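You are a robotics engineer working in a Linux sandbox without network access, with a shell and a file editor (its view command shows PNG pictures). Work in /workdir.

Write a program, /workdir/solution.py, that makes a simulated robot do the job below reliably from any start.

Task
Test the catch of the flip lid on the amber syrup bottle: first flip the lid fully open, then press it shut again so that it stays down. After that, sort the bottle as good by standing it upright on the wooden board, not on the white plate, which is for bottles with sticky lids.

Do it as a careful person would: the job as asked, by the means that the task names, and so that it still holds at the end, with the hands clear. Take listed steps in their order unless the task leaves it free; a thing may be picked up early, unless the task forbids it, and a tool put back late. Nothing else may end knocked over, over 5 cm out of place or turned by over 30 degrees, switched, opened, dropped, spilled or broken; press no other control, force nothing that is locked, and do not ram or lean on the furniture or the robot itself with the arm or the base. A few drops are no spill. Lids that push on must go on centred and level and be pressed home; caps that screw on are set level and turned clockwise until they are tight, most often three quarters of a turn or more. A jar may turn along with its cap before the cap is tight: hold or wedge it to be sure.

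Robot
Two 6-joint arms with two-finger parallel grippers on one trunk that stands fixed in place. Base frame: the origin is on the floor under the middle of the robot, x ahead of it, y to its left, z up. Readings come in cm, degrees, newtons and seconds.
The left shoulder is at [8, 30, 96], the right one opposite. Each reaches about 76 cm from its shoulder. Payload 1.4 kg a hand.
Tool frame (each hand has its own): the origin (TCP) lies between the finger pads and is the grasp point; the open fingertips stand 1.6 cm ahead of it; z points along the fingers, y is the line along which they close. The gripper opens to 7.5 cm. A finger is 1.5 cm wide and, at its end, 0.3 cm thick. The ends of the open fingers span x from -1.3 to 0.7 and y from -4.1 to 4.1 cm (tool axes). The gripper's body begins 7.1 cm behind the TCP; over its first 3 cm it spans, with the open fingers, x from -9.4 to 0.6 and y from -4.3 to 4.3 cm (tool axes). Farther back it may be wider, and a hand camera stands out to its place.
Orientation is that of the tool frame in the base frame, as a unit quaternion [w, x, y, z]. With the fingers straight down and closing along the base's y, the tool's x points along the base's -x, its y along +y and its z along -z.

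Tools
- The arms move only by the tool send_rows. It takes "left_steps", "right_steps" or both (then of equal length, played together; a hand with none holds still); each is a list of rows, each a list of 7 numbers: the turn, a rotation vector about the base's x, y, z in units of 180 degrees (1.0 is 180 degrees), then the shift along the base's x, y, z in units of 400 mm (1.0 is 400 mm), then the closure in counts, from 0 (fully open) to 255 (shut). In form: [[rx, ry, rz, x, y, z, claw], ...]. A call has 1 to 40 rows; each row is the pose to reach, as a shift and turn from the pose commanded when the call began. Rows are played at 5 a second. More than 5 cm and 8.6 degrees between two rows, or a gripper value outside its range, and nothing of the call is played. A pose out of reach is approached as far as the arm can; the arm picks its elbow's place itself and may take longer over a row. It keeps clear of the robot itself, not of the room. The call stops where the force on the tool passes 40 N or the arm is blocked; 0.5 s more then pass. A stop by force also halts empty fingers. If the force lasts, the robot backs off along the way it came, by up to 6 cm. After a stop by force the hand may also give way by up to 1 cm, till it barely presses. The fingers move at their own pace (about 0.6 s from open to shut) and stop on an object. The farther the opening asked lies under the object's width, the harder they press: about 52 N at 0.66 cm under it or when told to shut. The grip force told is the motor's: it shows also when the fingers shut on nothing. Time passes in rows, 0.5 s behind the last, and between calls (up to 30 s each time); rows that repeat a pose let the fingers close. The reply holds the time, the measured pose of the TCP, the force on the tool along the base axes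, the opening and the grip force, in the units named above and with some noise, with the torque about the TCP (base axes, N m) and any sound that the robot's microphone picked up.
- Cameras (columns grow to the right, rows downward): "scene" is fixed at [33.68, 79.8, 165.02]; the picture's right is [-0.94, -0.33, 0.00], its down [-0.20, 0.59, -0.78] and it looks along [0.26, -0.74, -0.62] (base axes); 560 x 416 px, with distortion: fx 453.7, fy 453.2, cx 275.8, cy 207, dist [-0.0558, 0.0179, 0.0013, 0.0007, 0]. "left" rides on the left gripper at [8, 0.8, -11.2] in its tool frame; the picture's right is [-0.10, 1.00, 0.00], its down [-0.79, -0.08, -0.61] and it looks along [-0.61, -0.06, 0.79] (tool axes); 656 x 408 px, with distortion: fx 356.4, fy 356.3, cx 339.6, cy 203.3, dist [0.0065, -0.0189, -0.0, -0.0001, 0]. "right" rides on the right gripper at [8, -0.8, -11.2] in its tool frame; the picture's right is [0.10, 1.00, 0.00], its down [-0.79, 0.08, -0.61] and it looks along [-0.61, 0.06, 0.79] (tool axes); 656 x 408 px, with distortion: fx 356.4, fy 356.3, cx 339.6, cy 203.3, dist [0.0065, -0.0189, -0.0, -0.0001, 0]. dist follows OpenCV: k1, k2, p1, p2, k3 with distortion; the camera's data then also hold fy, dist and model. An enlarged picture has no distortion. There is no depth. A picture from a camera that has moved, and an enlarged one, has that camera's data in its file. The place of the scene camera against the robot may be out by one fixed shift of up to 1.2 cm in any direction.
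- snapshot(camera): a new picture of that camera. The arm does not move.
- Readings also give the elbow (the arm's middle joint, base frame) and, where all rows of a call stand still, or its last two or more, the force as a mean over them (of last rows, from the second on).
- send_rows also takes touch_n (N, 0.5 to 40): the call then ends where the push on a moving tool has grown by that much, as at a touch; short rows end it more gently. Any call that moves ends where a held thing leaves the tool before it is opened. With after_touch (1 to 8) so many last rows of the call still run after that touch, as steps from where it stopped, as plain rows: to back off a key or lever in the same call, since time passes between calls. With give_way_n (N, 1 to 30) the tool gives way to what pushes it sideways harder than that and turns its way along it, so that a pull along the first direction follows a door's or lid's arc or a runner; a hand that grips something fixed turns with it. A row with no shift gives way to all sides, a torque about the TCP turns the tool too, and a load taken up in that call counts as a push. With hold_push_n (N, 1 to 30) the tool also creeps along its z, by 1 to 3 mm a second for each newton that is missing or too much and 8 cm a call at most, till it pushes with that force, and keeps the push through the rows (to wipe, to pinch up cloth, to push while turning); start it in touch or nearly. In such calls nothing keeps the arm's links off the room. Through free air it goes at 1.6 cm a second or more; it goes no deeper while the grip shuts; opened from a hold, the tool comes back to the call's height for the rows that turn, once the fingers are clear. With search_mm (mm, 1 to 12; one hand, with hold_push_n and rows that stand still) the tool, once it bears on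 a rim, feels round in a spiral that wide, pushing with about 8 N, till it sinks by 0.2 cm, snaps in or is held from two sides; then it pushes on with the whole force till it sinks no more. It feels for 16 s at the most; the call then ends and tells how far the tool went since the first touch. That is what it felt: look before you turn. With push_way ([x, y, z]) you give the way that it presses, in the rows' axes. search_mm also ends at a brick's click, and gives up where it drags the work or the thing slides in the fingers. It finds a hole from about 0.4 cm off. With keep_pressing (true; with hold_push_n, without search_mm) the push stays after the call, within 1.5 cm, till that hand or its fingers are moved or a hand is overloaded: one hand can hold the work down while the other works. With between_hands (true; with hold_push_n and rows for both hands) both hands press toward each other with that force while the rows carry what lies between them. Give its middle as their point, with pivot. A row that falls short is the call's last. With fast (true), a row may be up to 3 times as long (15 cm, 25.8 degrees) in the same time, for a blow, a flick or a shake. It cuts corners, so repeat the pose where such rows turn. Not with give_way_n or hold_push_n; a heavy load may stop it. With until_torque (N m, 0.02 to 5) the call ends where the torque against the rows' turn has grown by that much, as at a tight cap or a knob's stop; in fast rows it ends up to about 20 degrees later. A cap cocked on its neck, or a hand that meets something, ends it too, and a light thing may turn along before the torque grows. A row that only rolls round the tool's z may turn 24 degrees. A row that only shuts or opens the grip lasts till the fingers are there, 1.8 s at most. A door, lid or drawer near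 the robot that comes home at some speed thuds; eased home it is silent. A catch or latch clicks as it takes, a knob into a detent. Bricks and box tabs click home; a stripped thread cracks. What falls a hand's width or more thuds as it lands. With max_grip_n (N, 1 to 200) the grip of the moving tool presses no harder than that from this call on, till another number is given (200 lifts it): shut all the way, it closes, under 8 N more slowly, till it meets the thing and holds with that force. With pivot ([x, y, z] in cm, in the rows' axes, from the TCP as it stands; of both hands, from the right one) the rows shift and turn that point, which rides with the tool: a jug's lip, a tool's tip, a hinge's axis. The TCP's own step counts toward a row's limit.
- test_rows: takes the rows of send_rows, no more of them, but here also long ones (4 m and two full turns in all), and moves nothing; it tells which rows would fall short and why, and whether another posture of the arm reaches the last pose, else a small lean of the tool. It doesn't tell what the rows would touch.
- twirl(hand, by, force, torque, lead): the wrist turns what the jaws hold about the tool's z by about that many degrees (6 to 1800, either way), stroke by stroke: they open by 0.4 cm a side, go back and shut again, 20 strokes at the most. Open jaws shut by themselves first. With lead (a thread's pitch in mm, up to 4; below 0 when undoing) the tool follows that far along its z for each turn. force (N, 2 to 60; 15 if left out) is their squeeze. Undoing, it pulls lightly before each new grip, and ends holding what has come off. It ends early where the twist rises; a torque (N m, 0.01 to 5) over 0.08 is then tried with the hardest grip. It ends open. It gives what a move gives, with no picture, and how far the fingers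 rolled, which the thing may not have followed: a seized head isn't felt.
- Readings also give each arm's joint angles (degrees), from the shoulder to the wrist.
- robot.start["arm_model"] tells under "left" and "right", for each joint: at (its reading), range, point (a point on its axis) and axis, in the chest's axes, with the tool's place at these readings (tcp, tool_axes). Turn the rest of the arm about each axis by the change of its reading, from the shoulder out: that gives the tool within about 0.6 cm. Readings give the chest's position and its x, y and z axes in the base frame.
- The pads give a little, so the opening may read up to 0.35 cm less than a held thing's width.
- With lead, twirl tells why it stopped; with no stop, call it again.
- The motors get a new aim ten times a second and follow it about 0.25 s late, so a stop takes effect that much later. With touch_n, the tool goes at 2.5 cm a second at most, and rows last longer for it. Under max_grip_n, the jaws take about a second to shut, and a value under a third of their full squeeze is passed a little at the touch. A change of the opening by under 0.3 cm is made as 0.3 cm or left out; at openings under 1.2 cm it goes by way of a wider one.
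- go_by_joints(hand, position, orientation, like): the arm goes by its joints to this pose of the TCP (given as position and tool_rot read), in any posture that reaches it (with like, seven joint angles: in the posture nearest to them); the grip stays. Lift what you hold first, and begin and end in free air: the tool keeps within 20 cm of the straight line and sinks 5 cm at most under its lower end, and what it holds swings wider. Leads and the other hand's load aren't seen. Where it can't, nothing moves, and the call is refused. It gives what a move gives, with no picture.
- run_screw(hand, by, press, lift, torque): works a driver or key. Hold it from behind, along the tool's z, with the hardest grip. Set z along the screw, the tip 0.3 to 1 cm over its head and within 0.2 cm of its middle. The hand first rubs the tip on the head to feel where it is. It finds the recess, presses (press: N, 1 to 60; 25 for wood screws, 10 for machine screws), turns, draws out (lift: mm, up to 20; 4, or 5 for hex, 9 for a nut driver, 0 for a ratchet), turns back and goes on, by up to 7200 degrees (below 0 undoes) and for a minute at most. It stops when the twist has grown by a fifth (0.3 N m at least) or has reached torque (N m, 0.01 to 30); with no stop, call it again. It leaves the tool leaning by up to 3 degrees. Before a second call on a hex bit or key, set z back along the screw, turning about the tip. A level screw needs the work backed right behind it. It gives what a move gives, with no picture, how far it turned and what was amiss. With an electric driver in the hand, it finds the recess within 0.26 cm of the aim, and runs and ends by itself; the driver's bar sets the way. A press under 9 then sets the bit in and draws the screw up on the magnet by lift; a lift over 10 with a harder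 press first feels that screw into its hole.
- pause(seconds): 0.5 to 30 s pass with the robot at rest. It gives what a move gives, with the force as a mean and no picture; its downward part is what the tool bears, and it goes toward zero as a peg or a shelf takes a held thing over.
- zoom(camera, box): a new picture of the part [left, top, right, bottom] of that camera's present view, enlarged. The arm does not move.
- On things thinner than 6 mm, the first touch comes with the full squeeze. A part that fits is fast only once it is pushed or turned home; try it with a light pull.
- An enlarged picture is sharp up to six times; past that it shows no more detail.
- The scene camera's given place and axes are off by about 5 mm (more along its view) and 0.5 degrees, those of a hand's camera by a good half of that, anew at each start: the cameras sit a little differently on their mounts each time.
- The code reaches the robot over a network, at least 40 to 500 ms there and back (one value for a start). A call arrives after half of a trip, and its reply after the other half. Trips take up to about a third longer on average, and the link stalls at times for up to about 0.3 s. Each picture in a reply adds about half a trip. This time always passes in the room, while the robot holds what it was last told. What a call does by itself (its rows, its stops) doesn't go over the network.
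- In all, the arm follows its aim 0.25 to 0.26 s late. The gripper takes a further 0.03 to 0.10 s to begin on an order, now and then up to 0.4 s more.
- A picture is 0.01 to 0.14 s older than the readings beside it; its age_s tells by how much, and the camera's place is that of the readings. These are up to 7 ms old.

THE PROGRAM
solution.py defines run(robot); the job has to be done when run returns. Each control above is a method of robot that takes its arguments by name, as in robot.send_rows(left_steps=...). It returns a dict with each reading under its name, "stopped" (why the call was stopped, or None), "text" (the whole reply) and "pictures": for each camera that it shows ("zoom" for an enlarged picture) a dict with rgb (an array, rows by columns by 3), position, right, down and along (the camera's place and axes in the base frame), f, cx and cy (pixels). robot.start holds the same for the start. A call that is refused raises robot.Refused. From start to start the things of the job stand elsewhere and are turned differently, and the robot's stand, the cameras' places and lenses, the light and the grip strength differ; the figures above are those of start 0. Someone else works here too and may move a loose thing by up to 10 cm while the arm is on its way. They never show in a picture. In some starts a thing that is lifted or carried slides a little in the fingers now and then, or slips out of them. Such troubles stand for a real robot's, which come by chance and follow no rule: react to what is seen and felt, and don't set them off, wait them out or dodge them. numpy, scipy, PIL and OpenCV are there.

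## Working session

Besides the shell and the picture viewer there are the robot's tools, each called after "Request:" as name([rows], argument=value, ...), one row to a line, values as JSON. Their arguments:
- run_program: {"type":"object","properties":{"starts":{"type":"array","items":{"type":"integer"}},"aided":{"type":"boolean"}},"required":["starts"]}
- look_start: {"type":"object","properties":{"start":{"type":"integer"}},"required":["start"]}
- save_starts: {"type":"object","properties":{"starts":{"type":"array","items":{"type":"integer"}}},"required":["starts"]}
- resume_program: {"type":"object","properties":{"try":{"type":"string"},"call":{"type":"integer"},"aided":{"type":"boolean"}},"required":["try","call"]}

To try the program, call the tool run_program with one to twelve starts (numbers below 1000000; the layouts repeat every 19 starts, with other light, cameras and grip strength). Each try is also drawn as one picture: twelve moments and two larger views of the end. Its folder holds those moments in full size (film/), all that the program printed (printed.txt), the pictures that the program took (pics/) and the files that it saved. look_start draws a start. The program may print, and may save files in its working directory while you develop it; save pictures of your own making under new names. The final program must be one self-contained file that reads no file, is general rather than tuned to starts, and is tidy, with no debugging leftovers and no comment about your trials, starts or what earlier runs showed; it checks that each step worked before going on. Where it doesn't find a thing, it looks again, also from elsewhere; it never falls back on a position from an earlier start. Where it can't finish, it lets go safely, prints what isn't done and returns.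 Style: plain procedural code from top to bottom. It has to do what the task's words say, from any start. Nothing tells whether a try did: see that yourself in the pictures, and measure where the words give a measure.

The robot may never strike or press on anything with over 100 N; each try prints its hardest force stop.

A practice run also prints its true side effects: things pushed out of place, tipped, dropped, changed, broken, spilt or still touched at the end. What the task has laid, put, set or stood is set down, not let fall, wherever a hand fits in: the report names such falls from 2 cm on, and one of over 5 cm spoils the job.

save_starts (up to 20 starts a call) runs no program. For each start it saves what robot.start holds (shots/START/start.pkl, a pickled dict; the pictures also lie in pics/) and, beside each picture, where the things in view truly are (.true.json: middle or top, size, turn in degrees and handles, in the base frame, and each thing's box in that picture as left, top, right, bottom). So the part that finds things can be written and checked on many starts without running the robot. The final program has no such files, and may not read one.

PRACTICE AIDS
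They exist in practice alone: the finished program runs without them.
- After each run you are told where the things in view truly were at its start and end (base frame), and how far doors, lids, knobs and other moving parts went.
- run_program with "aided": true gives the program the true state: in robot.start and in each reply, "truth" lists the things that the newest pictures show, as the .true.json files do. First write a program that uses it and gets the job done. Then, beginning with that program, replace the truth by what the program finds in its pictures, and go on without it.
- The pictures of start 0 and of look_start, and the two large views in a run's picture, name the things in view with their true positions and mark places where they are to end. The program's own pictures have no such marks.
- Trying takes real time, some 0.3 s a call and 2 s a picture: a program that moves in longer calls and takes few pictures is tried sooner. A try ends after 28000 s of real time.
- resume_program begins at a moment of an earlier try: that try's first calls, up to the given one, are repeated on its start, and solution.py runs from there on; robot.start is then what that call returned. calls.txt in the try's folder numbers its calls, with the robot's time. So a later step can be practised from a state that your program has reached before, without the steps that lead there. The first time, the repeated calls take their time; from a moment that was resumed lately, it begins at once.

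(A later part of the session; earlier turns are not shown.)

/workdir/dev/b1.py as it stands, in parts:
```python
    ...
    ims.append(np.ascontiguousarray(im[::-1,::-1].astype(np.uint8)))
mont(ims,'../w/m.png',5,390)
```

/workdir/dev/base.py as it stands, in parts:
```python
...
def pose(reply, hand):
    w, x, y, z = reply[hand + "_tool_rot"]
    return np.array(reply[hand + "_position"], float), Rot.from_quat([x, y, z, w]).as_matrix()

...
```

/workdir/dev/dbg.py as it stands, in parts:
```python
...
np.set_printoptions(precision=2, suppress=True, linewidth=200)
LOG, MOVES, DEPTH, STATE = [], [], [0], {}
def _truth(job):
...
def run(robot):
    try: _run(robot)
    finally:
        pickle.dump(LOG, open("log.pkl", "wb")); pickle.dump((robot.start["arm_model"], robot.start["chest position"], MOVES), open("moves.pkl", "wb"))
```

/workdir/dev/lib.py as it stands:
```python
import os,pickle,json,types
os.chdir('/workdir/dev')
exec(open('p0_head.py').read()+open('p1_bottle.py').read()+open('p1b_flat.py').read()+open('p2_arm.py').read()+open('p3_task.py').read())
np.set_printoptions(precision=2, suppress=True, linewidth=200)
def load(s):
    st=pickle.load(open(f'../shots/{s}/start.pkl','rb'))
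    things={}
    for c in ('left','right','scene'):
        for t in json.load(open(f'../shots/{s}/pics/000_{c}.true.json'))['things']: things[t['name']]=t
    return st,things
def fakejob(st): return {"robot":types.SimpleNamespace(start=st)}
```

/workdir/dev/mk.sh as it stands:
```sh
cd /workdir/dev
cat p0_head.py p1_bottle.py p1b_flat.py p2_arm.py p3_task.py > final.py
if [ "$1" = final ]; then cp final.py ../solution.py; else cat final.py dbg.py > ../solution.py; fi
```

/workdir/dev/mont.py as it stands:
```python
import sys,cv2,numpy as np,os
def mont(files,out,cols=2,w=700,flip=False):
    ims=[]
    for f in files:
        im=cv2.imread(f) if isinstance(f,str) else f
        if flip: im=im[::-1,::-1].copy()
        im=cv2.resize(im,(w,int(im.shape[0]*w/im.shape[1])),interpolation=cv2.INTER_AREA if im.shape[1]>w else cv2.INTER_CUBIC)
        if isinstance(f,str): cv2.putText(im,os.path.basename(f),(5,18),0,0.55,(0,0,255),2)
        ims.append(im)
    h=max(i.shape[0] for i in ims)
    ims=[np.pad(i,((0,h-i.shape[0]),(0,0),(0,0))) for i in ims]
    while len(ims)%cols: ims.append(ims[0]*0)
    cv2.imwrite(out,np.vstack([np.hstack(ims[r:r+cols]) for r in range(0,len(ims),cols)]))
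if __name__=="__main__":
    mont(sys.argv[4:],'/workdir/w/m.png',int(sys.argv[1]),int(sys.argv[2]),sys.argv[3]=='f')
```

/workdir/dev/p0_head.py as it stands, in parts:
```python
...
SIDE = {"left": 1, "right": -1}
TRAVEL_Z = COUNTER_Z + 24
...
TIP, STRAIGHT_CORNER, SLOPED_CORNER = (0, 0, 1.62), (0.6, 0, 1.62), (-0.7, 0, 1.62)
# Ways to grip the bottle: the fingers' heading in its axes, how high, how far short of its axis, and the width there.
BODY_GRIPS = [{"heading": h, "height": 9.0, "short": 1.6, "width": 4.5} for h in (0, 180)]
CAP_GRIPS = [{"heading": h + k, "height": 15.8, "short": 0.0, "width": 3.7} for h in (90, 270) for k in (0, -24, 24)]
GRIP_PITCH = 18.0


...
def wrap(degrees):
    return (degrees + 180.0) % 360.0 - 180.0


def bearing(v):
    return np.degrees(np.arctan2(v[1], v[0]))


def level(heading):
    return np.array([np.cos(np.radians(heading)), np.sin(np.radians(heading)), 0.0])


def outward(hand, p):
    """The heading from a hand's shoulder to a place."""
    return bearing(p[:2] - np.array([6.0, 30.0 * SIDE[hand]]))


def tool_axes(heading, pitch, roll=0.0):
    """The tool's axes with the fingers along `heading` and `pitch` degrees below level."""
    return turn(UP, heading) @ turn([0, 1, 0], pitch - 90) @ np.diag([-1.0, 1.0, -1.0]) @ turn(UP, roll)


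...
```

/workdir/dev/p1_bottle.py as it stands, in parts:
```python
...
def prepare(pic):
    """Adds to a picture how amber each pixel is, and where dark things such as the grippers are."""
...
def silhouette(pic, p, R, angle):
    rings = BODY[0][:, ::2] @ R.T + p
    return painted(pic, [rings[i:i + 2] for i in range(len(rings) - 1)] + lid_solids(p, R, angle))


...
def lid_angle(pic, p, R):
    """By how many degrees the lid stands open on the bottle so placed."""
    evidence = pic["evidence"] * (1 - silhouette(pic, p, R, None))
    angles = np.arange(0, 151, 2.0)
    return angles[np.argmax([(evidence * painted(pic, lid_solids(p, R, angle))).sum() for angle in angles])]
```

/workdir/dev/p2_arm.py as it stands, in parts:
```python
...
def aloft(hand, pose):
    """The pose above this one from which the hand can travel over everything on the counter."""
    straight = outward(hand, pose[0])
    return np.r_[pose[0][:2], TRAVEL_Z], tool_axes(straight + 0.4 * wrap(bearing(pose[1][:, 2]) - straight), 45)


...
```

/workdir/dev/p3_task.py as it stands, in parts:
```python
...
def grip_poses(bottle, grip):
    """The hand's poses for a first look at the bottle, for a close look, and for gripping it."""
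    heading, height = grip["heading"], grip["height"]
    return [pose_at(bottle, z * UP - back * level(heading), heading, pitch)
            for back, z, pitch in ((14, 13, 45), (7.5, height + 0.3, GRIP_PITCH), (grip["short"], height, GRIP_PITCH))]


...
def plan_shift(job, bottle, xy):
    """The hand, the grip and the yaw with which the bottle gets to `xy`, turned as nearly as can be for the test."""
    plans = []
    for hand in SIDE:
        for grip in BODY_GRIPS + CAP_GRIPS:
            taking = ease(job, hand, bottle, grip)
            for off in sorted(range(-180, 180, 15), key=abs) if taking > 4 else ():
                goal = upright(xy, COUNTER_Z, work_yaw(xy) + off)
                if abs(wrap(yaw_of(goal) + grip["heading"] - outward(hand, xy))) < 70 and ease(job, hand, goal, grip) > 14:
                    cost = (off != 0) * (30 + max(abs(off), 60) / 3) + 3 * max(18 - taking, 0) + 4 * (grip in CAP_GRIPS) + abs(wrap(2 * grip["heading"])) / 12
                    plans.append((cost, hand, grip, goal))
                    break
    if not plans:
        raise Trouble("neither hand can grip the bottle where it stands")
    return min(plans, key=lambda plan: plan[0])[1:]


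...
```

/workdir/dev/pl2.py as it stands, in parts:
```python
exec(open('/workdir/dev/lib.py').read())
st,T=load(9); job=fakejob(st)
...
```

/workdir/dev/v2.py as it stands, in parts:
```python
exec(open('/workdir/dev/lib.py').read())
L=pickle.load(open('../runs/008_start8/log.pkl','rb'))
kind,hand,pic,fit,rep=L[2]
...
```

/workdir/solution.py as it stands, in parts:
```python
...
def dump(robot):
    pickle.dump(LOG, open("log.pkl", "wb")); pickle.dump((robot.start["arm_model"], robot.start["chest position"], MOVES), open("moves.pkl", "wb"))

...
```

```bash
cd /workdir/dev; python3 - <<'EOF'
s=open('p0_head.py').read()
s=s.replace('''# Ways to grip the bottle: the fingers' heading in its axes, how high, how far short of its axis, and the width there.
BODY_GRIPS = [{"heading": h, "height": 9.0, "short": 1.6, "width": 4.5} for h in (0, 180)]
CAP_GRIPS = [{"heading": h + k, "height": 15.8, "short": 0.0, "width": 3.7} for h in (90, 270) for k in (0, -24, 24)]
GRIP_PITCH = 18.0
''','''# Ways to grip the bottle: the fingers' heading in its axes and pitch, how high, how far short of its axis, the width there.
BODY_GRIPS = [{"heading": h, "pitch": 18, "height": 9.0, "short": 1.6, "width": 4.5} for h in (0, 180)]
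CAP_GRIPS = [{"heading": h + k, "pitch": 6, "height": 15.8, "short": 0.0, "width": 3.7}
             for h in (90, 270) for k in (0, -14, 14, -28, 28)]
''')
open('p0_head.py','w').write(s)
s=open('p2_arm.py').read()
s=s.replace('''    """The pose above this one from which the hand can travel over everything on the counter."""
    straight = outward(hand, pose[0])
    return np.r_[pose[0][:2], TRAVEL_Z], tool_axes(straight + 0.4 * wrap(bearing(pose[1][:, 2]) - straight), 45)''','''    """A pose above this one from which the hand can travel over everything on the counter."""
    straight, base = outward(hand, pose[0]), np.array([6.0, 30.0 * SIDE[hand], TRAVEL_Z])
    p = base + min(np.linalg.norm((pose[0] - base)[:2]), 46) * level(straight)
    return p, tool_axes(straight + 0.4 * wrap(bearing(pose[1][:, 2]) - straight), 42)''')
open('p2_arm.py','w').write(s)
s=open('p3_task.py').read()
s=s.replace('''((14, 13, 45), (7.5, height + 0.3, GRIP_PITCH), (grip["short"], height, GRIP_PITCH))]''','''((15, 13, 42), (7.5, height + 0.3, grip["pitch"]), (grip["short"], height, grip["pitch"]))]''')
s=s.replace('range(-180, 180, 15)','range(-180, 180, 10)')
s=s.replace('''cost = (off != 0) * (30 + max(abs(off), 60) / 3) + 3 * max(18 - taking, 0) + 4 * (grip in CAP_GRIPS) + abs(wrap(2 * grip["heading"])) / 12''','''cost = (off != 0) * (30 + max(abs(off), 50) / 2) + 2 * max(16 - taking, 0) + (grip in CAP_GRIPS) * (4 + abs(grip["heading"] % 180 - 90) / 10)''')
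open('p3_task.py','w').write(s)
EOF
python3 pl.py
```

```text
0 [61.3 -3.2] 38.0 spot [47. -6.] 19.2 | right 0 34 18 -18 | left 0 35 32 -78 || hold 32 r [20, 28, 36, 17, 32] board 0 1.5
1 [ 50.7 -11.8] 96.0 spot [46.5 -7. ] 10.7 | left 180 27 28 -179 | right 180 33 14 -99 | right 90 22 33 -79 || hold 32 r [18, 28, 36, 17, 32] board 0 2.3
2 [ 48.8 -16.1] -90.0 spot [47. -6.] 12.5 | left 0 19 32 -78 || hold 32 r [20, 28, 36, 17, 32] board 0 0.6
3 [48.8 -8.9] -102.0 spot [47. -6.] 17.2 | right 90 24 34 -78 || hold 32 r [20, 28, 36, 17, 32] board 0 0.6
4 [ 43.7 -14.4] -177.0 spot [47. -6.] 12.7 | right 180 25 14 -98 | right 90 23 34 -78 || hold 32 r [20, 28, 36, 17, 32] board 0 1.1
5 [50.   1.3] -99.0 spot [47. -6.] 14.8 | right 90 20 34 -78 || hold 32 r [20, 28, 36, 17, 32] board 0 0.6
6 [ 46.7 -11.4] -143.0 spot [47.5 -7.5] 10.7 | left 76 34 29 -80 || hold 31 r [20, 28, 36, 16, 31] board 0 0.6
7 [ 66.4 -10. ] 88.0 spot [47. -6.] 23.0 | right 256 31 25 172 | right 180 30 14 -98 | right 90 23 34 -78 || hold 32 r [20, 28, 36, 17, 32] board 0 2.0
8 [54.   5.2] -48.0 spot [47. -6.] 12.0 | left 0 35 32 -78 || hold 32 r [20, 28, 36, 17, 32] board 0 0.6
9 [66.3 -0.1] -29.0 spot [47. -6.] 13.1 | left 0 35 32 -78 || hold 32 r [20, 28, 36, 17, 32] board 0 0.6
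10 [45.5 -2.6] -20.0 spot [46.5 -5.5] 10.3 | left 0 35 32 -78 || hold 32 r [19, 28, 36, 17, 32] board 0 0.7
11 [ 57.9 -20.5] -49.0 spot [ 46. -18.] 10.6 | left 0 17 28 -90 || hold 28 r [12, 23, 38, 10, 27] board 0 0.6
12 [ 62.3 -13.5] -31.0 spot [47. -6.] 14.0 | left 0 28 32 -78 || hold 32 r [20, 28, 36, 17, 32] board 0 0.7
13 [59.2 -3.2] 50.0 spot [47. -6.] 13.7 | right 0 33 18 -18 | left 0 35 32 -78 || hold 32 r [20, 28, 36, 17, 32] board 0 1.5
14 [ 45.4 -20.5] 79.0 spot [46. -7.] 10.6 | left 270 18 18 1 | left 0 28 32 -79 || hold 32 r [17, 28, 36, 17, 32] board 0 1.4
15 [51.9 -8.2] 84.0 spot [ 46. -12.] 10.6 | left 270 31 16 -4 | left 0 28 31 -84 || hold 31 r [14, 27, 37, 13, 30] board 0 1.4
16 [54.9  6.2] -5.0 spot [46.  -2.5] 10.5 | left 0 35 33 -75 || hold 33 r [21, 28, 35, 19, 33] board 0 0.5
17 [ 51.5 -16.3] 125.0 spot [ 46. -11.] 10.3 | left 180 34 28 177 | right 180 31 25 -113 | left 76 36 29 -83 || hold 31 r [14, 27, 37, 14, 30] board 0 1.7
18 [59.7  0.6] -8.0 spot [47. -6.] 11.5 | left 0 33 32 -78 || hold 32 r [20, 28, 36, 17, 32] board 0 0.7
```

```bash
cd /workdir/dev; cat > vlog.py <<'EOF'
import sys,os,glob
exec(open('/workdir/dev/lib.py').read())
from mont import mont
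def overlay(pic,fit,angle=0.0):
    pic=prepare(pic); im=pic['rgb'][:,:,::-1].copy()
    if fit:
        m=silhouette(pic,fit['p'],fit['R'],angle if angle is not None else lid_angle(pic,fit['p'],fit['R']))
        cs,_=cv2.findContours(m,cv2.RETR_LIST,cv2.CHAIN_APPROX_NONE)
        for c in cs:
            for q in c[::3,0]: im[q[1],q[0]]=(255,60,0)
    return im
def rundir(n): return glob.glob(f'/workdir/runs/{int(n):03d}_*')[0]
if __name__=='__main__':
    L=pickle.load(open(rundir(sys.argv[1])+'/log.pkl','rb'))
    sel=eval(sys.argv[2]) if len(sys.argv)>2 else range(len(L))
    cols=int(sys.argv[3]) if len(sys.argv)>3 else 3
    ims=[]
    print(len(L))
    for i in sel:
        e=L[i]; pic=e['pic']
        im=overlay(pic,e['fit'],e['lid'])
        k=int(np.argmax([-pic['down'][2],pic['right'][2],pic['down'][2],-pic['right'][2]]))
        im=np.ascontiguousarray(np.rot90(im,k))
        if k%2: im=im[-520:] if k==1 else im[:520]
        im=np.ascontiguousarray(im)
        cv2.putText(im,f"{i} {e['who']} {e['camera']}",(5,20),0,0.6,(0,0,255),2); ims.append(im)
    mont(ims,'../w/m.png',cols,int(sys.argv[4]) if len(sys.argv)>4 else 480)
EOF
bash mk.sh
```

```text
(no output)
```

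Request:
run_program(starts=[8], aided=true)

```text
start 8: the program ran to its end; ended at 187 s after 105 calls; force stops 0; side effects: none; picture: runs/012_start8/film.png
truly, at the start (base frame, cm): cane syrup bottle flip lid middle [54.0, 5.2, 106.1], turned to -0.0 degrees (shut 0.0, open 150.0); cane syrup bottle middle [54.0, 5.2, 97.3], turned -48.0 degrees; cutting board middle [68.2, 35.1, 90.1], turned -1.0 degrees; side plate middle [60.0, -23.7, 90.0], turned 0.0 degrees; dish cabinet drawer middle [54.2, 2.5, 76.2], slid to 0.0 (shut 0.0, open 39.0)
truly, at the end (base frame, cm): cane syrup bottle flip lid middle [69.0, 37.9, 108.3], turned to -0.0 degrees (shut 0.0, open 150.0); cane syrup bottle middle [68.9, 37.9, 99.5], turned 6.0 degrees; cutting board middle [68.2, 35.1, 90.1], turned -1.0 degrees; side plate middle [60.0, -23.7, 90.0], turned 0.0 degrees
truly, parts that move: cane syrup bottle flip lid turns from 0 (shut) to 150 (open) degrees: -0 at the start, -0 to 150 on the way, -0 at the end; dish cabinet drawer slides from 0 (shut) to 390 (open) mm: 0 at the start, 0 to 0 on the way, 0 at the end
-0.0 b ([55.6, 9.7, 100.2], -45.0, 3) 
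 . l [ 58.13  19.07 102.27] lag [1.3  0.12 4.1 ] F [-5.0, -0.1, -5.0] g 4.5 lid -0.0 b ([59.4, 18.2, 100.9], -29.0, 3) 
 . l [ 62.31  26.85 102.73] lag [1.31 0.38 3.98] F [-10.5, -0.3, -6.3] g 4.5 lid -0.0 b ([63.6, 26.4, 101.4], -12.0, 3) 
 . l [ 66.43  34.85 102.68] lag [1.19 0.45 4.12] F [-12.5, -2.4, -5.8] g 4.5 lid -0.0 b ([67.7, 34.6, 101.3], 4.0, 4) 
> watch_board t=159.5
 . r [ 28.59  -6.25 114.01] lag [ 0.2   0.12 -0.01] F [-1.5, -3.7, -4.1] g 7.5 lid -0.0 b ([67.7, 34.7, 101.3], 4.0, 4) 
 picture 13 right
< watch_board board [69.5 38. ] 168 0.81 
> place_on_board t=162.2
< place_on_board [69.5  38.   91.38] yaw 7  
> carry t=162.2
 . l [ 68.    37.8  102.81] lag [1.08 0.48 3.93] F [1.5, 0.7, -1.4] g 4.5 lid -0.0 b ([69.3, 37.7, 101.3], 7.0, 3) 
> watch_board t=164.7
 . r [ 28.41  -6.14 113.93] lag [0.13 0.24 0.07] F [-1.2, -2.7, -3.6] g 7.5 lid -0.0 b ([69.3, 37.7, 101.3], 7.0, 3) 
 picture 14 right
< watch_board board [69.5 38.5] 168 0.87 
> set_down t=165.7
 . l [ 68.08  37.93 100.81] lag [-0.42  0.18 -2.03] F [0.7, -0.9, 3.3] g 4.5 lid -0.0 b ([69.4, 37.8, 99.6], 7.0, 3) 
 . l [ 68.16  37.93 100.96] lag [ 0.19  0.37 -0.02] F [-0.4, 0.5, -1.0] g 4.5 lid -0.0 b ([69.4, 37.8, 99.6], 7.0, 3) 
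 . l [ 68.18  37.96 100.98] lag [ 0.17  0.34 -0.04] F [-4.6, -1.3, -1.4] g 5.18 lid -0.0 b ([68.8, 37.9, 99.6], 6.0, 1) 
 . l [ 68.2   38.   101.09] lag [ 0.15  0.3  -0.15] F [-3.4, -1.5, 0.0] g 7.5 lid -0.0 b ([68.9, 37.8, 99.5], 6.0, 0) 
 . l [ 61.64  37.35 101.07] lag [-0.13  0.25  0.65] F [6.2, 0.0, 1.1] g 7.5 lid -0.0 b ([68.9, 37.9, 99.5], 6.0, 0) 
. l [ 54.82  36.33 104.38] lag [0.07 0.17 0.12] F [-7.6, -1.3, -5.4] g 7.5 lid -0.0 b ([68.9, 37.9, 99.5], 6.0, 0) 
> look t=177.8
 picture 15 left
< look [69.68 38.   91.77] yaw 8 score 0.85 shown 1.00 edges 0.76 lid 0.00 lean [ 2.68 -2.4  -0.03]
. l [ 51.4   35.9  112.34] lag [-0.27  0.25  0.79] F [-2.5, -1.0, -4.7] g 7.5 lid -0.0 b ([68.9, 37.9, 99.5], 6.0, 0) 
. l [ 27.04  30.28 110.88] lag [-0.04 -0.28 -0.88] F [1.4, 0.8, 2.6] g 7.5 lid -0.0 b ([68.9, 37.9, 99.5], 6.0, 0) 
> watch_board t=182.7
 . r [ 28.41  -6.08 114.02] lag [ 0.15  0.17 -0.02] F [-1.3, -2.5, -1.9] g 7.5 lid -0.0 b ([68.9, 37.9, 99.5], 6.0, 0) 
 picture 16 right
< watch_board board [69.5 37.5] 168 0.84 
. r [ 27.09 -29.92 110.05] lag [-0.09 -0.08 -0.05] F [-1.1, -0.6, -1.5] g 7.5 lid -0.0 b ([68.9, 37.9, 99.5], 6.0, 0) 
The lid was flipped open and pressed shut, and the bottle stands on the board.
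```

View /workdir/runs/012_start8/film.png

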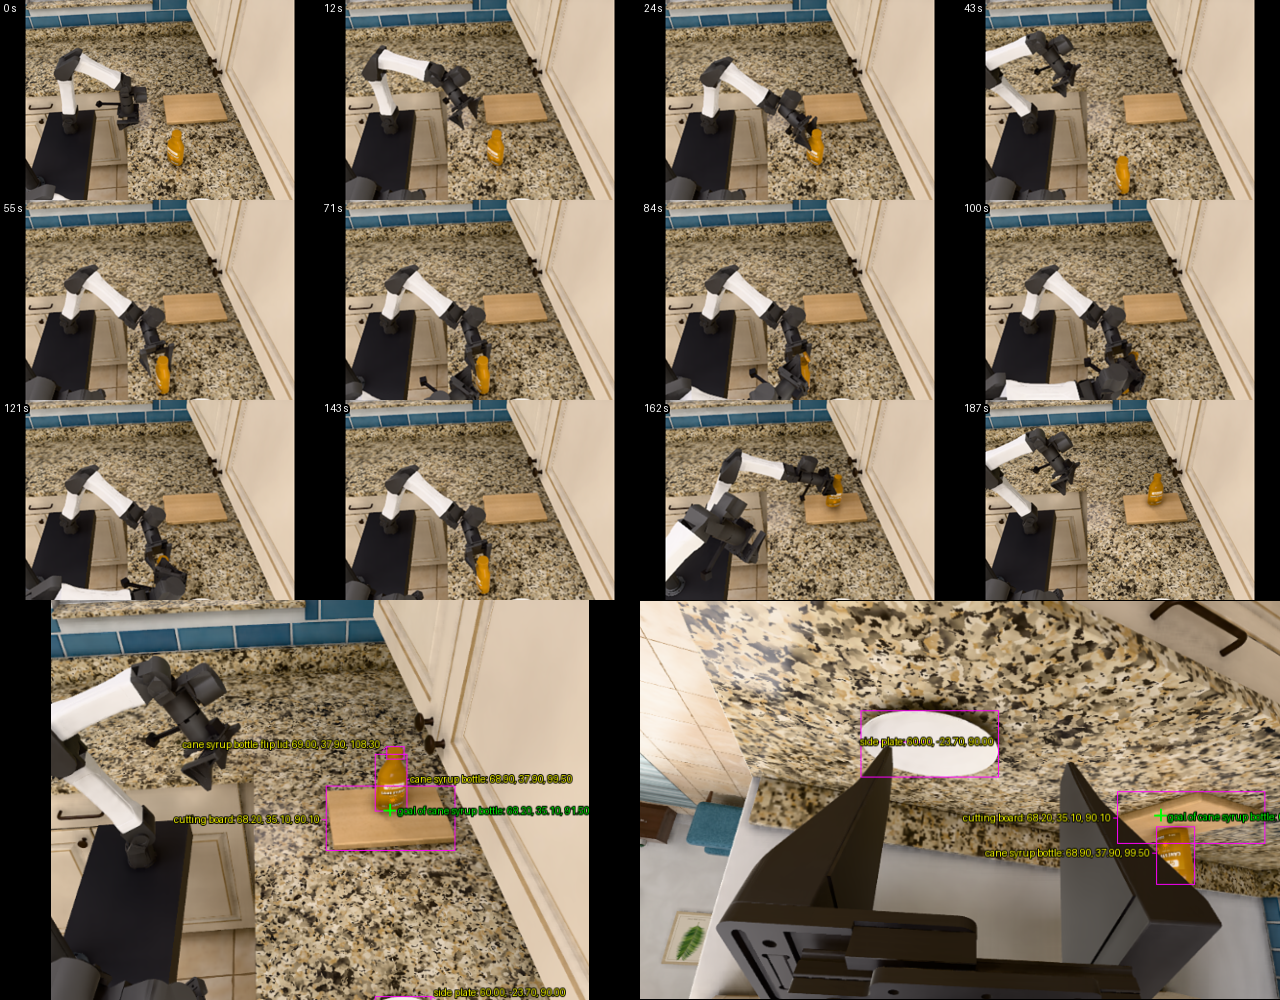

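```bash
cd /workdir/runs/012_start8; cut -c1-210 printed.txt | head -165
```

```text
. l [ 27.02  30.09 102.82] lag [-0.02 -0.09  0.18] F [3.0, -2.2, 0.7] g 7.5 lid -0.0 b ([54.0, 5.2, 97.3], -48.0, 0) 
. r [ 27.07 -29.96 102.71] lag [-0.07 -0.04  0.29] F [-0.5, -1.9, -1.6] g 7.5 lid -0.0 b ([54.0, 5.2, 97.3], -48.0, 0) 
> survey t=2.9
 . l [ 27.09  29.88 109.99] lag [-0.09  0.12  0.01] F [-1.5, 0.0, -5.2] g 7.5 lid -0.0 b ([54.0, 5.2, 97.3], -48.0, 0) 
 . r [ 27.03 -30.03 109.94] lag [-0.03  0.03  0.06] F [0.2, 2.0, -5.1] g 7.5 lid -0.0 b ([54.0, 5.2, 97.3], -48.0, 0) 
 picture 0 scene
 picture 1 right
< survey [53.86  5.26 89.  ] yaw -48  board [68. 35.] 176 0.92 plate [ 68.5 -20. ] 0 0.86 edge 32.0
> plan_shift t=6.4
< plan_shift left {'heading': 0, 'pitch': 18, 'height': 9.0, 'short': 1.6, 'width': 4.5} [47. -6. 89.] yaw -78  
> take t=6.4
 . l [ 43.82  16.31 102.47] lag [ 0.09  0.18 -0.47] F [-2.2, -0.2, 0.5] g 7.5 lid -0.0 b ([54.0, 5.2, 97.3], -48.0, 0) 
 > look t=12.4
  picture 2 left
 < look [54.59  4.84 89.24] yaw -48 score 0.87 shown 1.00 edges 0.76 lid 0.00 lean [ 1.72 -2.44  0.  ]
 . l [49.69 10.53 99.14] lag [-0.15 -0.14 -0.6 ] F [-0.3, -0.1, 3.8] g 7.5 lid -0.0 b ([54.0, 5.2, 97.3], -48.0, 0) 
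 . l [49.58 10.42 98.73] lag [-0.15 -0.14 -0.66] F [2.1, -0.1, 1.5] g 7.5 lid -0.0 b ([54.0, 5.2, 97.3], -48.0, 0) 
 > look_close t=16.1
  picture 3 left
 < look_close [53.69  5.14 89.01] yaw -49 score 0.76 shown 0.86 edges 0.64 lid 0.00 lean [ 1.55 -1.43 -0.01]
 . l [52.37  6.42 97.83] lag [ 0.15 -0.19 -0.29] F [-6.4, 3.1, -1.3] g 7.5 lid -0.0 b ([54.0, 5.2, 97.3], -48.0, 0) 
 . l [52.64  6.27 98.09] lag [ 0.09 -0.1  -0.41] F [-4.1, 2.2, -0.3] g 7.5 lid -0.0 b ([54.0, 5.2, 97.3], -48.0, 0) 
 . l [52.7   6.29 98.06] lag [ 0.03 -0.12 -0.38] F [-4.0, 1.3, -0.4] g 4.5 lid -0.0 b ([53.9, 5.1, 97.3], -48.0, 1) 
< take [53.69  5.14 89.01] yaw -49 score 0.76 shown 0.86 edges 0.64 lid 0.00 
> lift t=21.6
 . l [52.68  6.23 99.08] lag [ 0.98 -0.54  4.42] F [3.3, -0.6, -6.2] g 4.5 lid -0.0 b ([53.8, 5.0, 98.1], -48.0, 1) 
 . l [52.84  6.08 99.62] lag [ 0.94 -0.46  4.55] F [-3.0, 1.3, -5.7] g 4.5 lid -0.0 b ([54.0, 4.9, 98.7], -48.0, 1) 
> carry t=25.2
 . l [49.46  0.99 99.71] lag [ 0.94 -0.67  2.88] F [-0.6, 0.9, -4.0] g 4.5 lid -0.0 b ([50.4, -0.5, 98.7], -62.0, 0) 
 . l [46.62 -4.42 99.99] lag [ 0.73 -0.68  2.53] F [-9.5, 3.9, -4.5] g 4.5 lid -0.0 b ([47.2, -6.2, 99.0], -77.0, 0) 
> set_down t=28.8
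 . l [46.77 -4.53 98.19] lag [-0.15  0.15 -1.5 ] F [0.6, -0.1, 3.3] g 4.5 lid -0.0 b ([47.5, -6.3, 97.3], -77.0, 0) 
 . l [46.81 -4.56 98.25] lag [ 0.19 -0.17 -0.23] F [-5.3, 4.1, -0.6] g 4.5 lid -0.0 b ([47.5, -6.3, 97.3], -77.0, 0) 
 . l [46.96 -4.64 98.49] lag [ 0.04 -0.09 -0.47] F [0.0, 0.5, 0.7] g 5.21 lid -0.0 b ([47.5, -6.3, 97.3], -77.0, 0) 
 . l [46.96 -4.64 98.48] lag [ 0.04 -0.09 -0.46] F [-1.8, 2.5, 1.1] g 7.5 lid -0.0 b ([47.5, -6.3, 97.3], -77.0, 0) 
 . l [45.96  1.66 98.78] lag [-0.22  0.35  0.03] F [5.5, -2.6, -1.2] g 7.5 lid -0.0 b ([47.5, -6.3, 97.3], -77.0, 0) 
. l [ 45.2    5.47 113.07] lag [ 0.04 -0.03 -0.24] F [-7.3, 4.5, -6.9] g 7.5 lid -0.0 b ([47.5, -6.3, 97.3], -77.0, 0) 
> survey t=40.0
 . l [ 27.26  29.93 110.08] lag [-0.26  0.07 -0.08] F [2.9, -1.3, 3.6] g 7.5 lid -0.0 b ([47.5, -6.3, 97.3], -77.0, 0) 
 picture 4 scene
 picture 5 right
< survey [47.43 -6.41 89.  ] yaw -78  board [68. 35.] 176 0.92 plate [ 69. -20.] 0 0.87 edge 32.0
> take t=43.0
 . l [ 44.43   8.09 102.36] lag [-0.03  0.19 -0.36] F [-3.2, 0.5, -1.0] g 7.5 lid -0.0 b ([47.5, -6.3, 97.3], -77.0, 0) 
 > look t=49.0
  picture 6 left
 < look [47.54 -6.24 89.31] yaw -77 score 0.84 shown 1.00 edges 0.70 lid 0.00 lean [ 0.93 -1.98  0.  ]
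 . l [46.23  1.08 99.34] lag [-0.37 -0.01 -0.73] F [-0.9, 0.5, 4.3] g 7.5 lid -0.0 b ([47.5, -6.3, 97.3], -77.0, 0) 
 . l [45.86  1.06 98.52] lag [-0.29  0.   -0.5 ] F [0.5, 1.2, 1.9] g 7.5 lid -0.0 b ([47.5, -6.3, 97.3], -77.0, 0) 
 > look_close t=52.5
  picture 7 left
 < look_close [46.99 -6.04 89.18] yaw -78 score 0.76 shown 0.88 edges 0.64 lid 0.00 lean [ 1.06 -2.19  0.  ]
 . l [46.16 -4.34 97.64] lag [ 0.19 -0.14 -0.05] F [-7.2, 4.2, -0.4] g 7.5 lid -0.0 b ([47.5, -6.3, 97.3], -77.0, 0) 
 . l [46.55 -4.51 98.07] lag [ 0.19 -0.08 -0.05] F [-4.3, 3.3, -0.8] g 7.5 lid -0.0 b ([47.5, -6.3, 97.3], -77.0, 0) 
 . l [46.7  -4.54 98.18] lag [ 0.04 -0.05 -0.16] F [-3.5, 2.6, -1.0] g 4.5 lid -0.0 b ([47.4, -6.3, 97.3], -77.0, 1) 
< take [46.99 -6.04 89.18] yaw -78 score 0.76 shown 0.88 edges 0.64 lid 0.00 
. l [46.74 -4.52 97.96] lag [-1.29  1.   -4.49] F [-5.0, 3.2, 5.2] g 4.5 lid -0.0 b ([47.4, -6.3, 97.3], -77.0, 0) 
. r [ 36.97 -11.21 106.13] lag [ 0.15  0.08 -0.45] F [1.1, -1.7, 3.2] g 7.5 lid -0.0 b ([47.4, -6.3, 97.3], -77.0, 0) 
. r [ 37.11 -11.16 105.72] lag [ 0.14  0.1  -0.41] F [-0.6, -1.0, 2.1] g 7.5 lid -0.0 b ([47.4, -6.3, 97.3], -77.0, 0) 
> look_close t=65.0
 picture 8 right
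< look_close [46.12 -5.83 90.19] yaw -78 score 0.87 shown 0.86 edges 0.57 lid 0.00 lean [0.03 3.71 0.  ]
. r [ 40.12  -8.57 106.59] lag [ 0.33  0.13 -0.26] F [-5.0, -1.6, -0.4] g 7.5 lid -0.0 b ([47.4, -6.3, 97.3], -77.0, 0) 
> look_close t=67.2
 picture 9 right
< look_close [45.94 -6.05 90.16] yaw -77 score 0.89 shown 0.79 edges 0.54 lid 0.00 lean [-0.56  4.35 -0.02]
> pop_lid t=67.2
 . r [ 40.22  -8.53 106.44] lag [ 0.23  0.09 -0.11] F [-1.6, -1.5, 0.1] g 0.0 lid -0.0 b ([47.4, -6.3, 97.3], -77.0, 0) 
 . r [ 41.49  -7.48 105.62] lag [0.35 0.11 0.02] F [-4.1, -1.4, 0.4] g 0.0 lid -0.0 b ([47.4, -6.3, 97.3], -77.0, 0) 
 . r [ 41.73  -7.4  105.95] lag [0.29 0.07 0.  ] F [-2.6, -0.7, 0.2] g 0.0 lid -0.0 b ([47.4, -6.3, 97.3], -77.0, 0) 
 . r [ 42.67  -7.44 106.06] lag [ 1.06 -0.17 -0.08] F [-7.1, -2.9, 0.7] g 0.0 lid -0.0 b ([47.5, -6.3, 97.3], -76.0, 0) 
 . l [46.89 -4.42 97.95] lag [-1.44  0.9  -4.48] F [-2.1, 2.2, 6.1] g 4.5 lid 0.2 b ([47.6, -6.2, 97.3], -76.0, 1) 
 . r [ 42.81  -7.3  107.  ] lag [ 0.79 -0.39  2.84] F [-1.9, -1.1, -5.9] g 0.0 lid 0.2 b ([47.6, -6.2, 97.3], -76.0, 1) 
 . l [46.9  -4.43 97.96] lag [-1.45  0.91 -4.49] F [-1.6, 1.2, 7.0] g 4.5 lid 0.2 b ([47.6, -6.2, 97.3], -76.0, 1) 
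 . r [ 42.9   -7.34 107.  ] lag [ 0.7  -0.35  2.84] F [-4.6, -0.5, -3.4] g 0.0 lid 0.2 b ([47.6, -6.2, 97.3], -76.0, 1) 
 . l [46.92 -4.42 97.95] lag [-1.47  0.9  -4.48] F [-2.9, 2.4, 4.9] g 4.5 lid 0.2 b ([47.6, -6.2, 97.3], -76.0, 1) 
 . r [ 42.91  -7.33 107.03] lag [ 0.69 -0.36  2.81] F [-0.5, 0.1, -4.0] g 0.0 lid 0.2 b ([47.6, -6.2, 97.3], -76.0, 1) 
 . l [46.82 -4.45 97.92] lag [-1.37  0.93 -4.45] F [-1.7, 2.0, 6.9] g 4.5 lid 65.4 b ([47.5, -6.2, 97.3], -77.0, 0) 
 . r [ 43.34  -7.6  110.61] lag [ 0.26 -0.09 -0.77] F [-1.8, 0.8, 1.6] g 0.0 lid 65.4 b ([47.5, -6.2, 97.3], -77.0, 0) 
 . l [46.82 -4.45 97.91] lag [-1.37  0.93 -4.44] F [-1.7, 2.2, 5.9] g 4.5 lid 65.4 b ([47.5, -6.2, 97.3], -77.0, 0) 
 . r [ 40.43  -9.2  110.63] lag [ 0.11 -0.1   0.11] F [1.7, 1.7, -1.6] g 0.0 lid 65.4 b ([47.5, -6.2, 97.3], -77.0, 0) 
. r [ 40.38  -9.19 110.43] lag [ 0.16 -0.11  0.31] F [0.3, 0.0, -1.6] g 7.5 lid 65.4 b ([47.5, -6.2, 97.3], -77.0, 0) 
. r [ 40.34  -8.79 107.16] lag [ 0.16  0.07 -0.56] F [-0.3, -1.2, 3.8] g 7.5 lid 65.4 b ([47.5, -6.2, 97.3], -77.0, 0) 
. r [ 40.29  -8.83 106.66] lag [ 0.1   0.08 -0.46] F [-0.2, -0.3, 4.0] g 7.5 lid 65.4 b ([47.5, -6.2, 97.3], -77.0, 0) 
> look_close t=89.2
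 picture 10 right
< look_close [45.86 -6.1  90.13] yaw -76 score 0.87 shown 0.81 edges 0.49 lid 58.00 lean [-0.67  4.71 -0.02]
> swing_open t=89.2
 . r [ 40.24  -8.75 106.61] lag [ 0.15  0.   -0.41] F [0.8, -1.1, 1.7] g 0.0 lid 65.4 b ([47.5, -6.2, 97.3], -77.0, 0) 
 . r [ 41.69  -7.96 107.51] lag [ 0.09 -0.02  0.48] F [1.6, -0.4, -2.7] g 0.0 lid 65.4 b ([47.5, -6.2, 97.3], -77.0, 0) 
 . r [ 41.55  -8.02 108.33] lag [ 0.14 -0.03  0.42] F [0.4, -0.3, -2.9] g 0.0 lid 65.4 b ([47.5, -6.2, 97.3], -77.0, 0) 
 . r [ 48.98  -6.09 109.24] lag [0.47 0.02 0.01] F [-4.5, -1.4, -0.2] g 0.0 lid 148.2 b ([47.5, -6.2, 97.3], -77.0, 0) 
 . r [ 49.06  -6.1  109.11] lag [ 0.23 -0.09 -1.69] F [-3.1, -1.1, 0.1] g 0.0 lid 150.0 b ([47.5, -6.2, 97.3], -77.0, 0) 
 . r [ 46.84 -13.04 111.62] lag [-0.2  -0.25  0.09] F [5.8, 1.7, 1.2] g 0.0 lid 150.0 b ([47.5, -6.2, 97.3], -77.0, 0) 
. r [ 46.7  -13.06 111.56] lag [-0.06 -0.23  0.15] F [2.5, 0.7, 0.9] g 7.5 lid 150.0 b ([47.5, -6.2, 97.3], -77.0, 0) 
. r [ 44.24 -13.62 109.09] lag [ 0.12 -0.12 -0.66] F [-1.4, 1.1, 0.6] g 7.5 lid 150.0 b ([47.5, -6.2, 97.3], -77.0, 0) 
. r [ 44.24 -13.66 108.3 ] lag [ 0.13 -0.18 -0.64] F [0.4, 1.6, 2.2] g 7.5 lid 150.0 b ([47.5, -6.2, 97.3], -77.0, 0) 
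> look_close t=108.4
 picture 11 right
< look_close [45.81 -6.51 89.4 ] yaw -75 score 0.93 shown 0.83 edges 0.48 lid 146.00 lean [0.19 4.46 0.01]
> swing_shut t=108.4
 . r [ 44.18 -13.72 108.15] lag [ 0.19 -0.12 -0.49] F [-1.3, 0.9, 1.9] g 0.0 lid 150.0 b ([47.5, -6.2, 97.3], -77.0, 0) 
 . r [ 49.72 -12.23 104.6 ] lag [ 0.4   0.09 -0.39] F [-4.8, 0.3, -2.0] g 0.0 lid 150.0 b ([47.5, -6.2, 97.3], -77.0, 0) 
 . r [ 49.98 -12.08 104.53] lag [ 0.37  0.09 -0.26] F [-4.3, -0.5, -0.8] g 0.0 lid 150.0 b ([47.5, -6.2, 97.3], -77.0, 0) 
 . r [ 45.96  -7.34 108.31] lag [-0.31 -0.03  0.06] F [5.7, 0.5, -0.5] g 0.0 lid 5.2 b ([47.5, -6.2, 97.3], -77.0, 0) 
> press_shut t=121.1
 . r [ 45.93  -7.31 108.3 ] lag [-0.28 -0.06  0.07] F [5.3, 0.7, 0.7] g 0.0 lid 5.2 b ([47.5, -6.2, 97.3], -77.0, 0) 
 . r [ 45.05  -7.32 108.62] lag [-0.19  0.1  -0.21] F [4.0, -1.1, -2.0] g 0.0 lid 5.3 b ([47.5, -6.2, 97.3], -77.0, 0) 
 . r [ 44.62  -7.26 108.6 ] lag [-0.18  0.09 -0.03] F [4.5, 0.0, -1.0] g 0.0 lid 5.3 b ([47.5, -6.2, 97.3], -77.0, 0) 
 . r [ 44.46  -7.29 108.34] lag [-0.17  0.02 -3.13] F [1.0, -1.4, 5.1] g 0.0 lid 4.4 b ([47.5, -6.2, 97.3], -77.0, 0) 
 . r [ 44.48  -7.34 108.33] lag [-0.19  0.07 -3.12] F [-3.3, 0.4, 5.7] g 0.0 lid 4.3 b ([47.5, -6.2, 97.3], -77.0, 0) 
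 . r [ 44.42  -7.3  108.06] lag [-0.13  0.03 -2.85] F [-3.0, -1.7, 3.1] g 0.0 lid -0.0 b ([47.5, -6.2, 97.3], -77.0, 0) ['heard: click']
 . r [ 40.66 -10.79 108.57] lag [-0.19 -0.17  0.22] F [4.7, 2.1, -0.3] g 0.0 lid -0.0 b ([47.5, -6.2, 97.3], -77.0, 0) 
. r [ 40.52 -10.8  108.65] lag [-0.05 -0.16  0.14] F [2.2, 0.4, 0.7] g 7.5 lid -0.0 b ([47.5, -6.2, 97.3], -77.0, 0) 
. r [ 40.07  -9.42 106.12] lag [ 0.01  0.05 -0.47] F [-0.3, -1.6, 3.7] g 7.5 lid -0.0 b ([47.5, -6.2, 97.3], -77.0, 0) 
> look_close t=136.0
 picture 12 right
< look_close [45.97 -6.04 90.09] yaw -73 score 0.86 shown 0.83 edges 0.48 lid 0.00 lean [-0.34  4.12 -0.01]
. r [ 36.59 -11.72 106.51] lag [-0.11 -0.13 -0.17] F [5.1, 1.9, -0.4] g 7.5 lid -0.0 b ([47.5, -6.2, 97.3], -77.0, 0) 
. r [ 26.9  -30.08 109.74] lag [0.1  0.08 0.26] F [0.7, -2.2, -2.1] g 7.5 lid -0.0 b ([47.5, -6.2, 97.3], -77.0, 0) 
. l [46.85 -4.52 98.14] lag [-0.05 -0.14 -0.12] F [0.3, 1.1, 1.3] g 4.5 lid -0.0 b ([47.5, -6.2, 97.3], -77.0, 0) 
> lift t=143.3
 . l [ 46.88  -4.57 101.23] lag [ 0.33 -0.55  4.28] F [-2.4, 1.7, -8.0] g 4.5 lid -0.0 b ([47.5, -6.3, 100.1], -77.0, 2) 
 . l [ 46.94  -4.67 101.6 ] lag [ 0.33 -0.53  4.48] F [1.4, -0.8, -5.0] g 4.5 lid -0.0 b ([47.5, -6.4, 100.5], -77.0, 1) 
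 . l [ 47.03  -4.73 102.14] lag [ 0.29 -0.56  4.59] F [1.2, -0.5, -5.4] g 4.5 lid -0.0 b ([47.6, -6.5, 101.1], -77.0, 1) 
> place_on_board t=148.2
< place_on_board [68.   35.   91.38] yaw 5  
> carry t=148.2
 . l [ 50.68   2.92 101.48] lag [ 0.61 -0.05  3.62] F [6.0, -2.3, -2.8] g 4.5 lid -0.0 b ([51.5, 1.2, 100.5], -61.0, 2) 
 . l [ 54.52  11.   101.71] lag [0.83 0.07 4.05] F [6.8, -1.2, -1.3] g 4.5 lid -0.0 b ([55.6, 9.7, 100.2], -45.0, 3) 
 . l [ 58.13  19.07 102.27] lag [1.3  0.12 4.1 ] F [-5.0, -0.1, -5.0] g 4.5 lid -0.0 b ([59.4, 18.2, 100.9], -29.0, 3) 
 . l [ 62.31  26.85 102.73] lag [1.31 0.38 3.98] F [-10.5, -0.3, -6.3] g 4.5 lid -0.0 b ([63.6, 26.4, 101.4], -12.0, 3) 
 . l [ 66.43  34.85 102.68] lag [1.19 0.45 4.12] F [-12.5, -2.4, -5.8] g 4.5 lid -0.0 b ([67.7, 34.6, 101.3], 4.0, 4) 
> watch_board t=159.5
 . r [ 28.59  -6.25 114.01] lag [ 0.2   0.12 -0.01] F [-1.5, -3.7, -4.1] g 7.5 lid -0.0 b ([67.7, 34.7, 101.3], 4.0, 4) 
 picture 13 right
< watch_board board [69.5 38. ] 168 0.81 
> place_on_board t=162.2
< place_on_board [69.5  38.   91.38] yaw 7  
> carry t=162.2
 . l [ 68.    37.8  102.81] lag [1.08 0.48 3.93] F [1.5, 0.7, -1.4] g 4.5 lid -0.0 b ([69.3, 37.7, 101.3], 7.0, 3) 
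> watch_board t=164.7
 . r [ 28.41  -6.14 113.93] lag [0.13 0.24 0.07] F [-1.2, -2.7, -3.6] g 7.5 lid -0.0 b ([69.3, 37.7, 101.3], 7.0, 3) 
 picture 14 right
< watch_board board [69.5 38.5] 168 0.87 
> set_down t=165.7
 . l [ 68.08  37.93 100.81] lag [-0.42  0.18 -2.03] F [0.7, -0.9, 3.3] g 4.5 lid -0.0 b ([69.4, 37.8, 99.6], 7.0, 3) 
 . l [ 68.16  37.93 100.96] lag [ 0.19  0.37 -0.02] F [-0.4, 0.5, -1.0] g 4.5 lid -0.0 b ([69.4, 37.8, 99.6], 7.0, 3) 
 . l [ 68.18  37.96 100.98] lag [ 0.17  0.34 -0.04] F [-4.6, -1.3, -1.4] g 5.18 lid -0.0 b ([68.8, 37.9, 99.6], 6.0, 1) 
 . l [ 68.2   38.   101.09] lag [ 0.15  0.3  -0.15] F [-3.4, -1.5, 0.0] g 7.5 lid -0.0 b ([68.9, 37.8, 99.5], 6.0, 0) 
 . l [ 61.64  37.35 101.07] lag [-0.13  0.25  0.65] F [6.2, 0.0, 1.1] g 7.5 lid -0.0 b ([68.9, 37.9, 99.5], 6.0, 0) 
. l [ 54.82  36.33 104.38] lag [0.07 0.17 0.12] F [-7.6, -1.3, -5.4] g 7.5 lid -0.0 b ([68.9, 37.9, 99.5], 6.0, 0) 
> look t=177.8
 picture 15 left
< look [69.68 38.   91.77] yaw 8 score 0.85 shown 1.00 edges 0.76 lid 0.00 lean [ 2.68 -2.4  -0.03]
. l [ 51.4   35.9  112.34] lag [-0.27  0.25  0.79] F [-2.5, -1.0, -4.7] g 7.5 lid -0.0 b ([68.9, 37.9, 99.5], 6.0, 0) 
. l [ 27.04  30.28 110.88] lag [-0.04 -0.28 -0.88] F [1.4, 0.8, 2.6] g 7.5 lid -0.0 b ([68.9, 37.9, 99.5], 6.0, 0) 
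> watch_board t=182.7
 . r [ 28.41  -6.08 114.02] lag [ 0.15  0.17 -0.02] F [-1.3, -2.5, -1.9] g 7.5 lid -0.0 b ([68.9, 37.9, 99.5], 6.0, 0) 
 picture 16 right
< watch_board board [69.5 37.5] 168 0.84 
. r [ 27.09 -29.92 110.05] lag [-0.09 -0.08 -0.05] F [-1.1, -0.6, -1.5] g 7.5 lid -0.0 b ([68.9, 37.9, 99.5], 6.0, 0) 
The lid was flipped open and pressed shut, and the bottle stands on the board.
```

```bash
cd /workdir/dev; python3 - <<'EOF'
s=open('dbg.py').read()
s=s.replace('''LOG, MOVES, DEPTH, STATE = [], [], [0], {}''','''LOG, MOVES, DEPTH, STATE, LINES = [], [], [0], {}, []
_print = print
def print(*a):
    LINES.append(" ".join(str(v) for v in a))
    if str(a[0]).startswith(("Trying", "Not done", "The lid")): _print(*a)''')
s=s.replace('''        pickle.dump(LOG, open("log.pkl", "wb"));''','''        open("dbg.txt", "w").write("\\n".join(LINES) + "\\n")
        pickle.dump(LOG, open("log.pkl", "wb"));''')
open('dbg.py','w').write(s)
EOF
bash mk.sh
```

```text
(no output)
```

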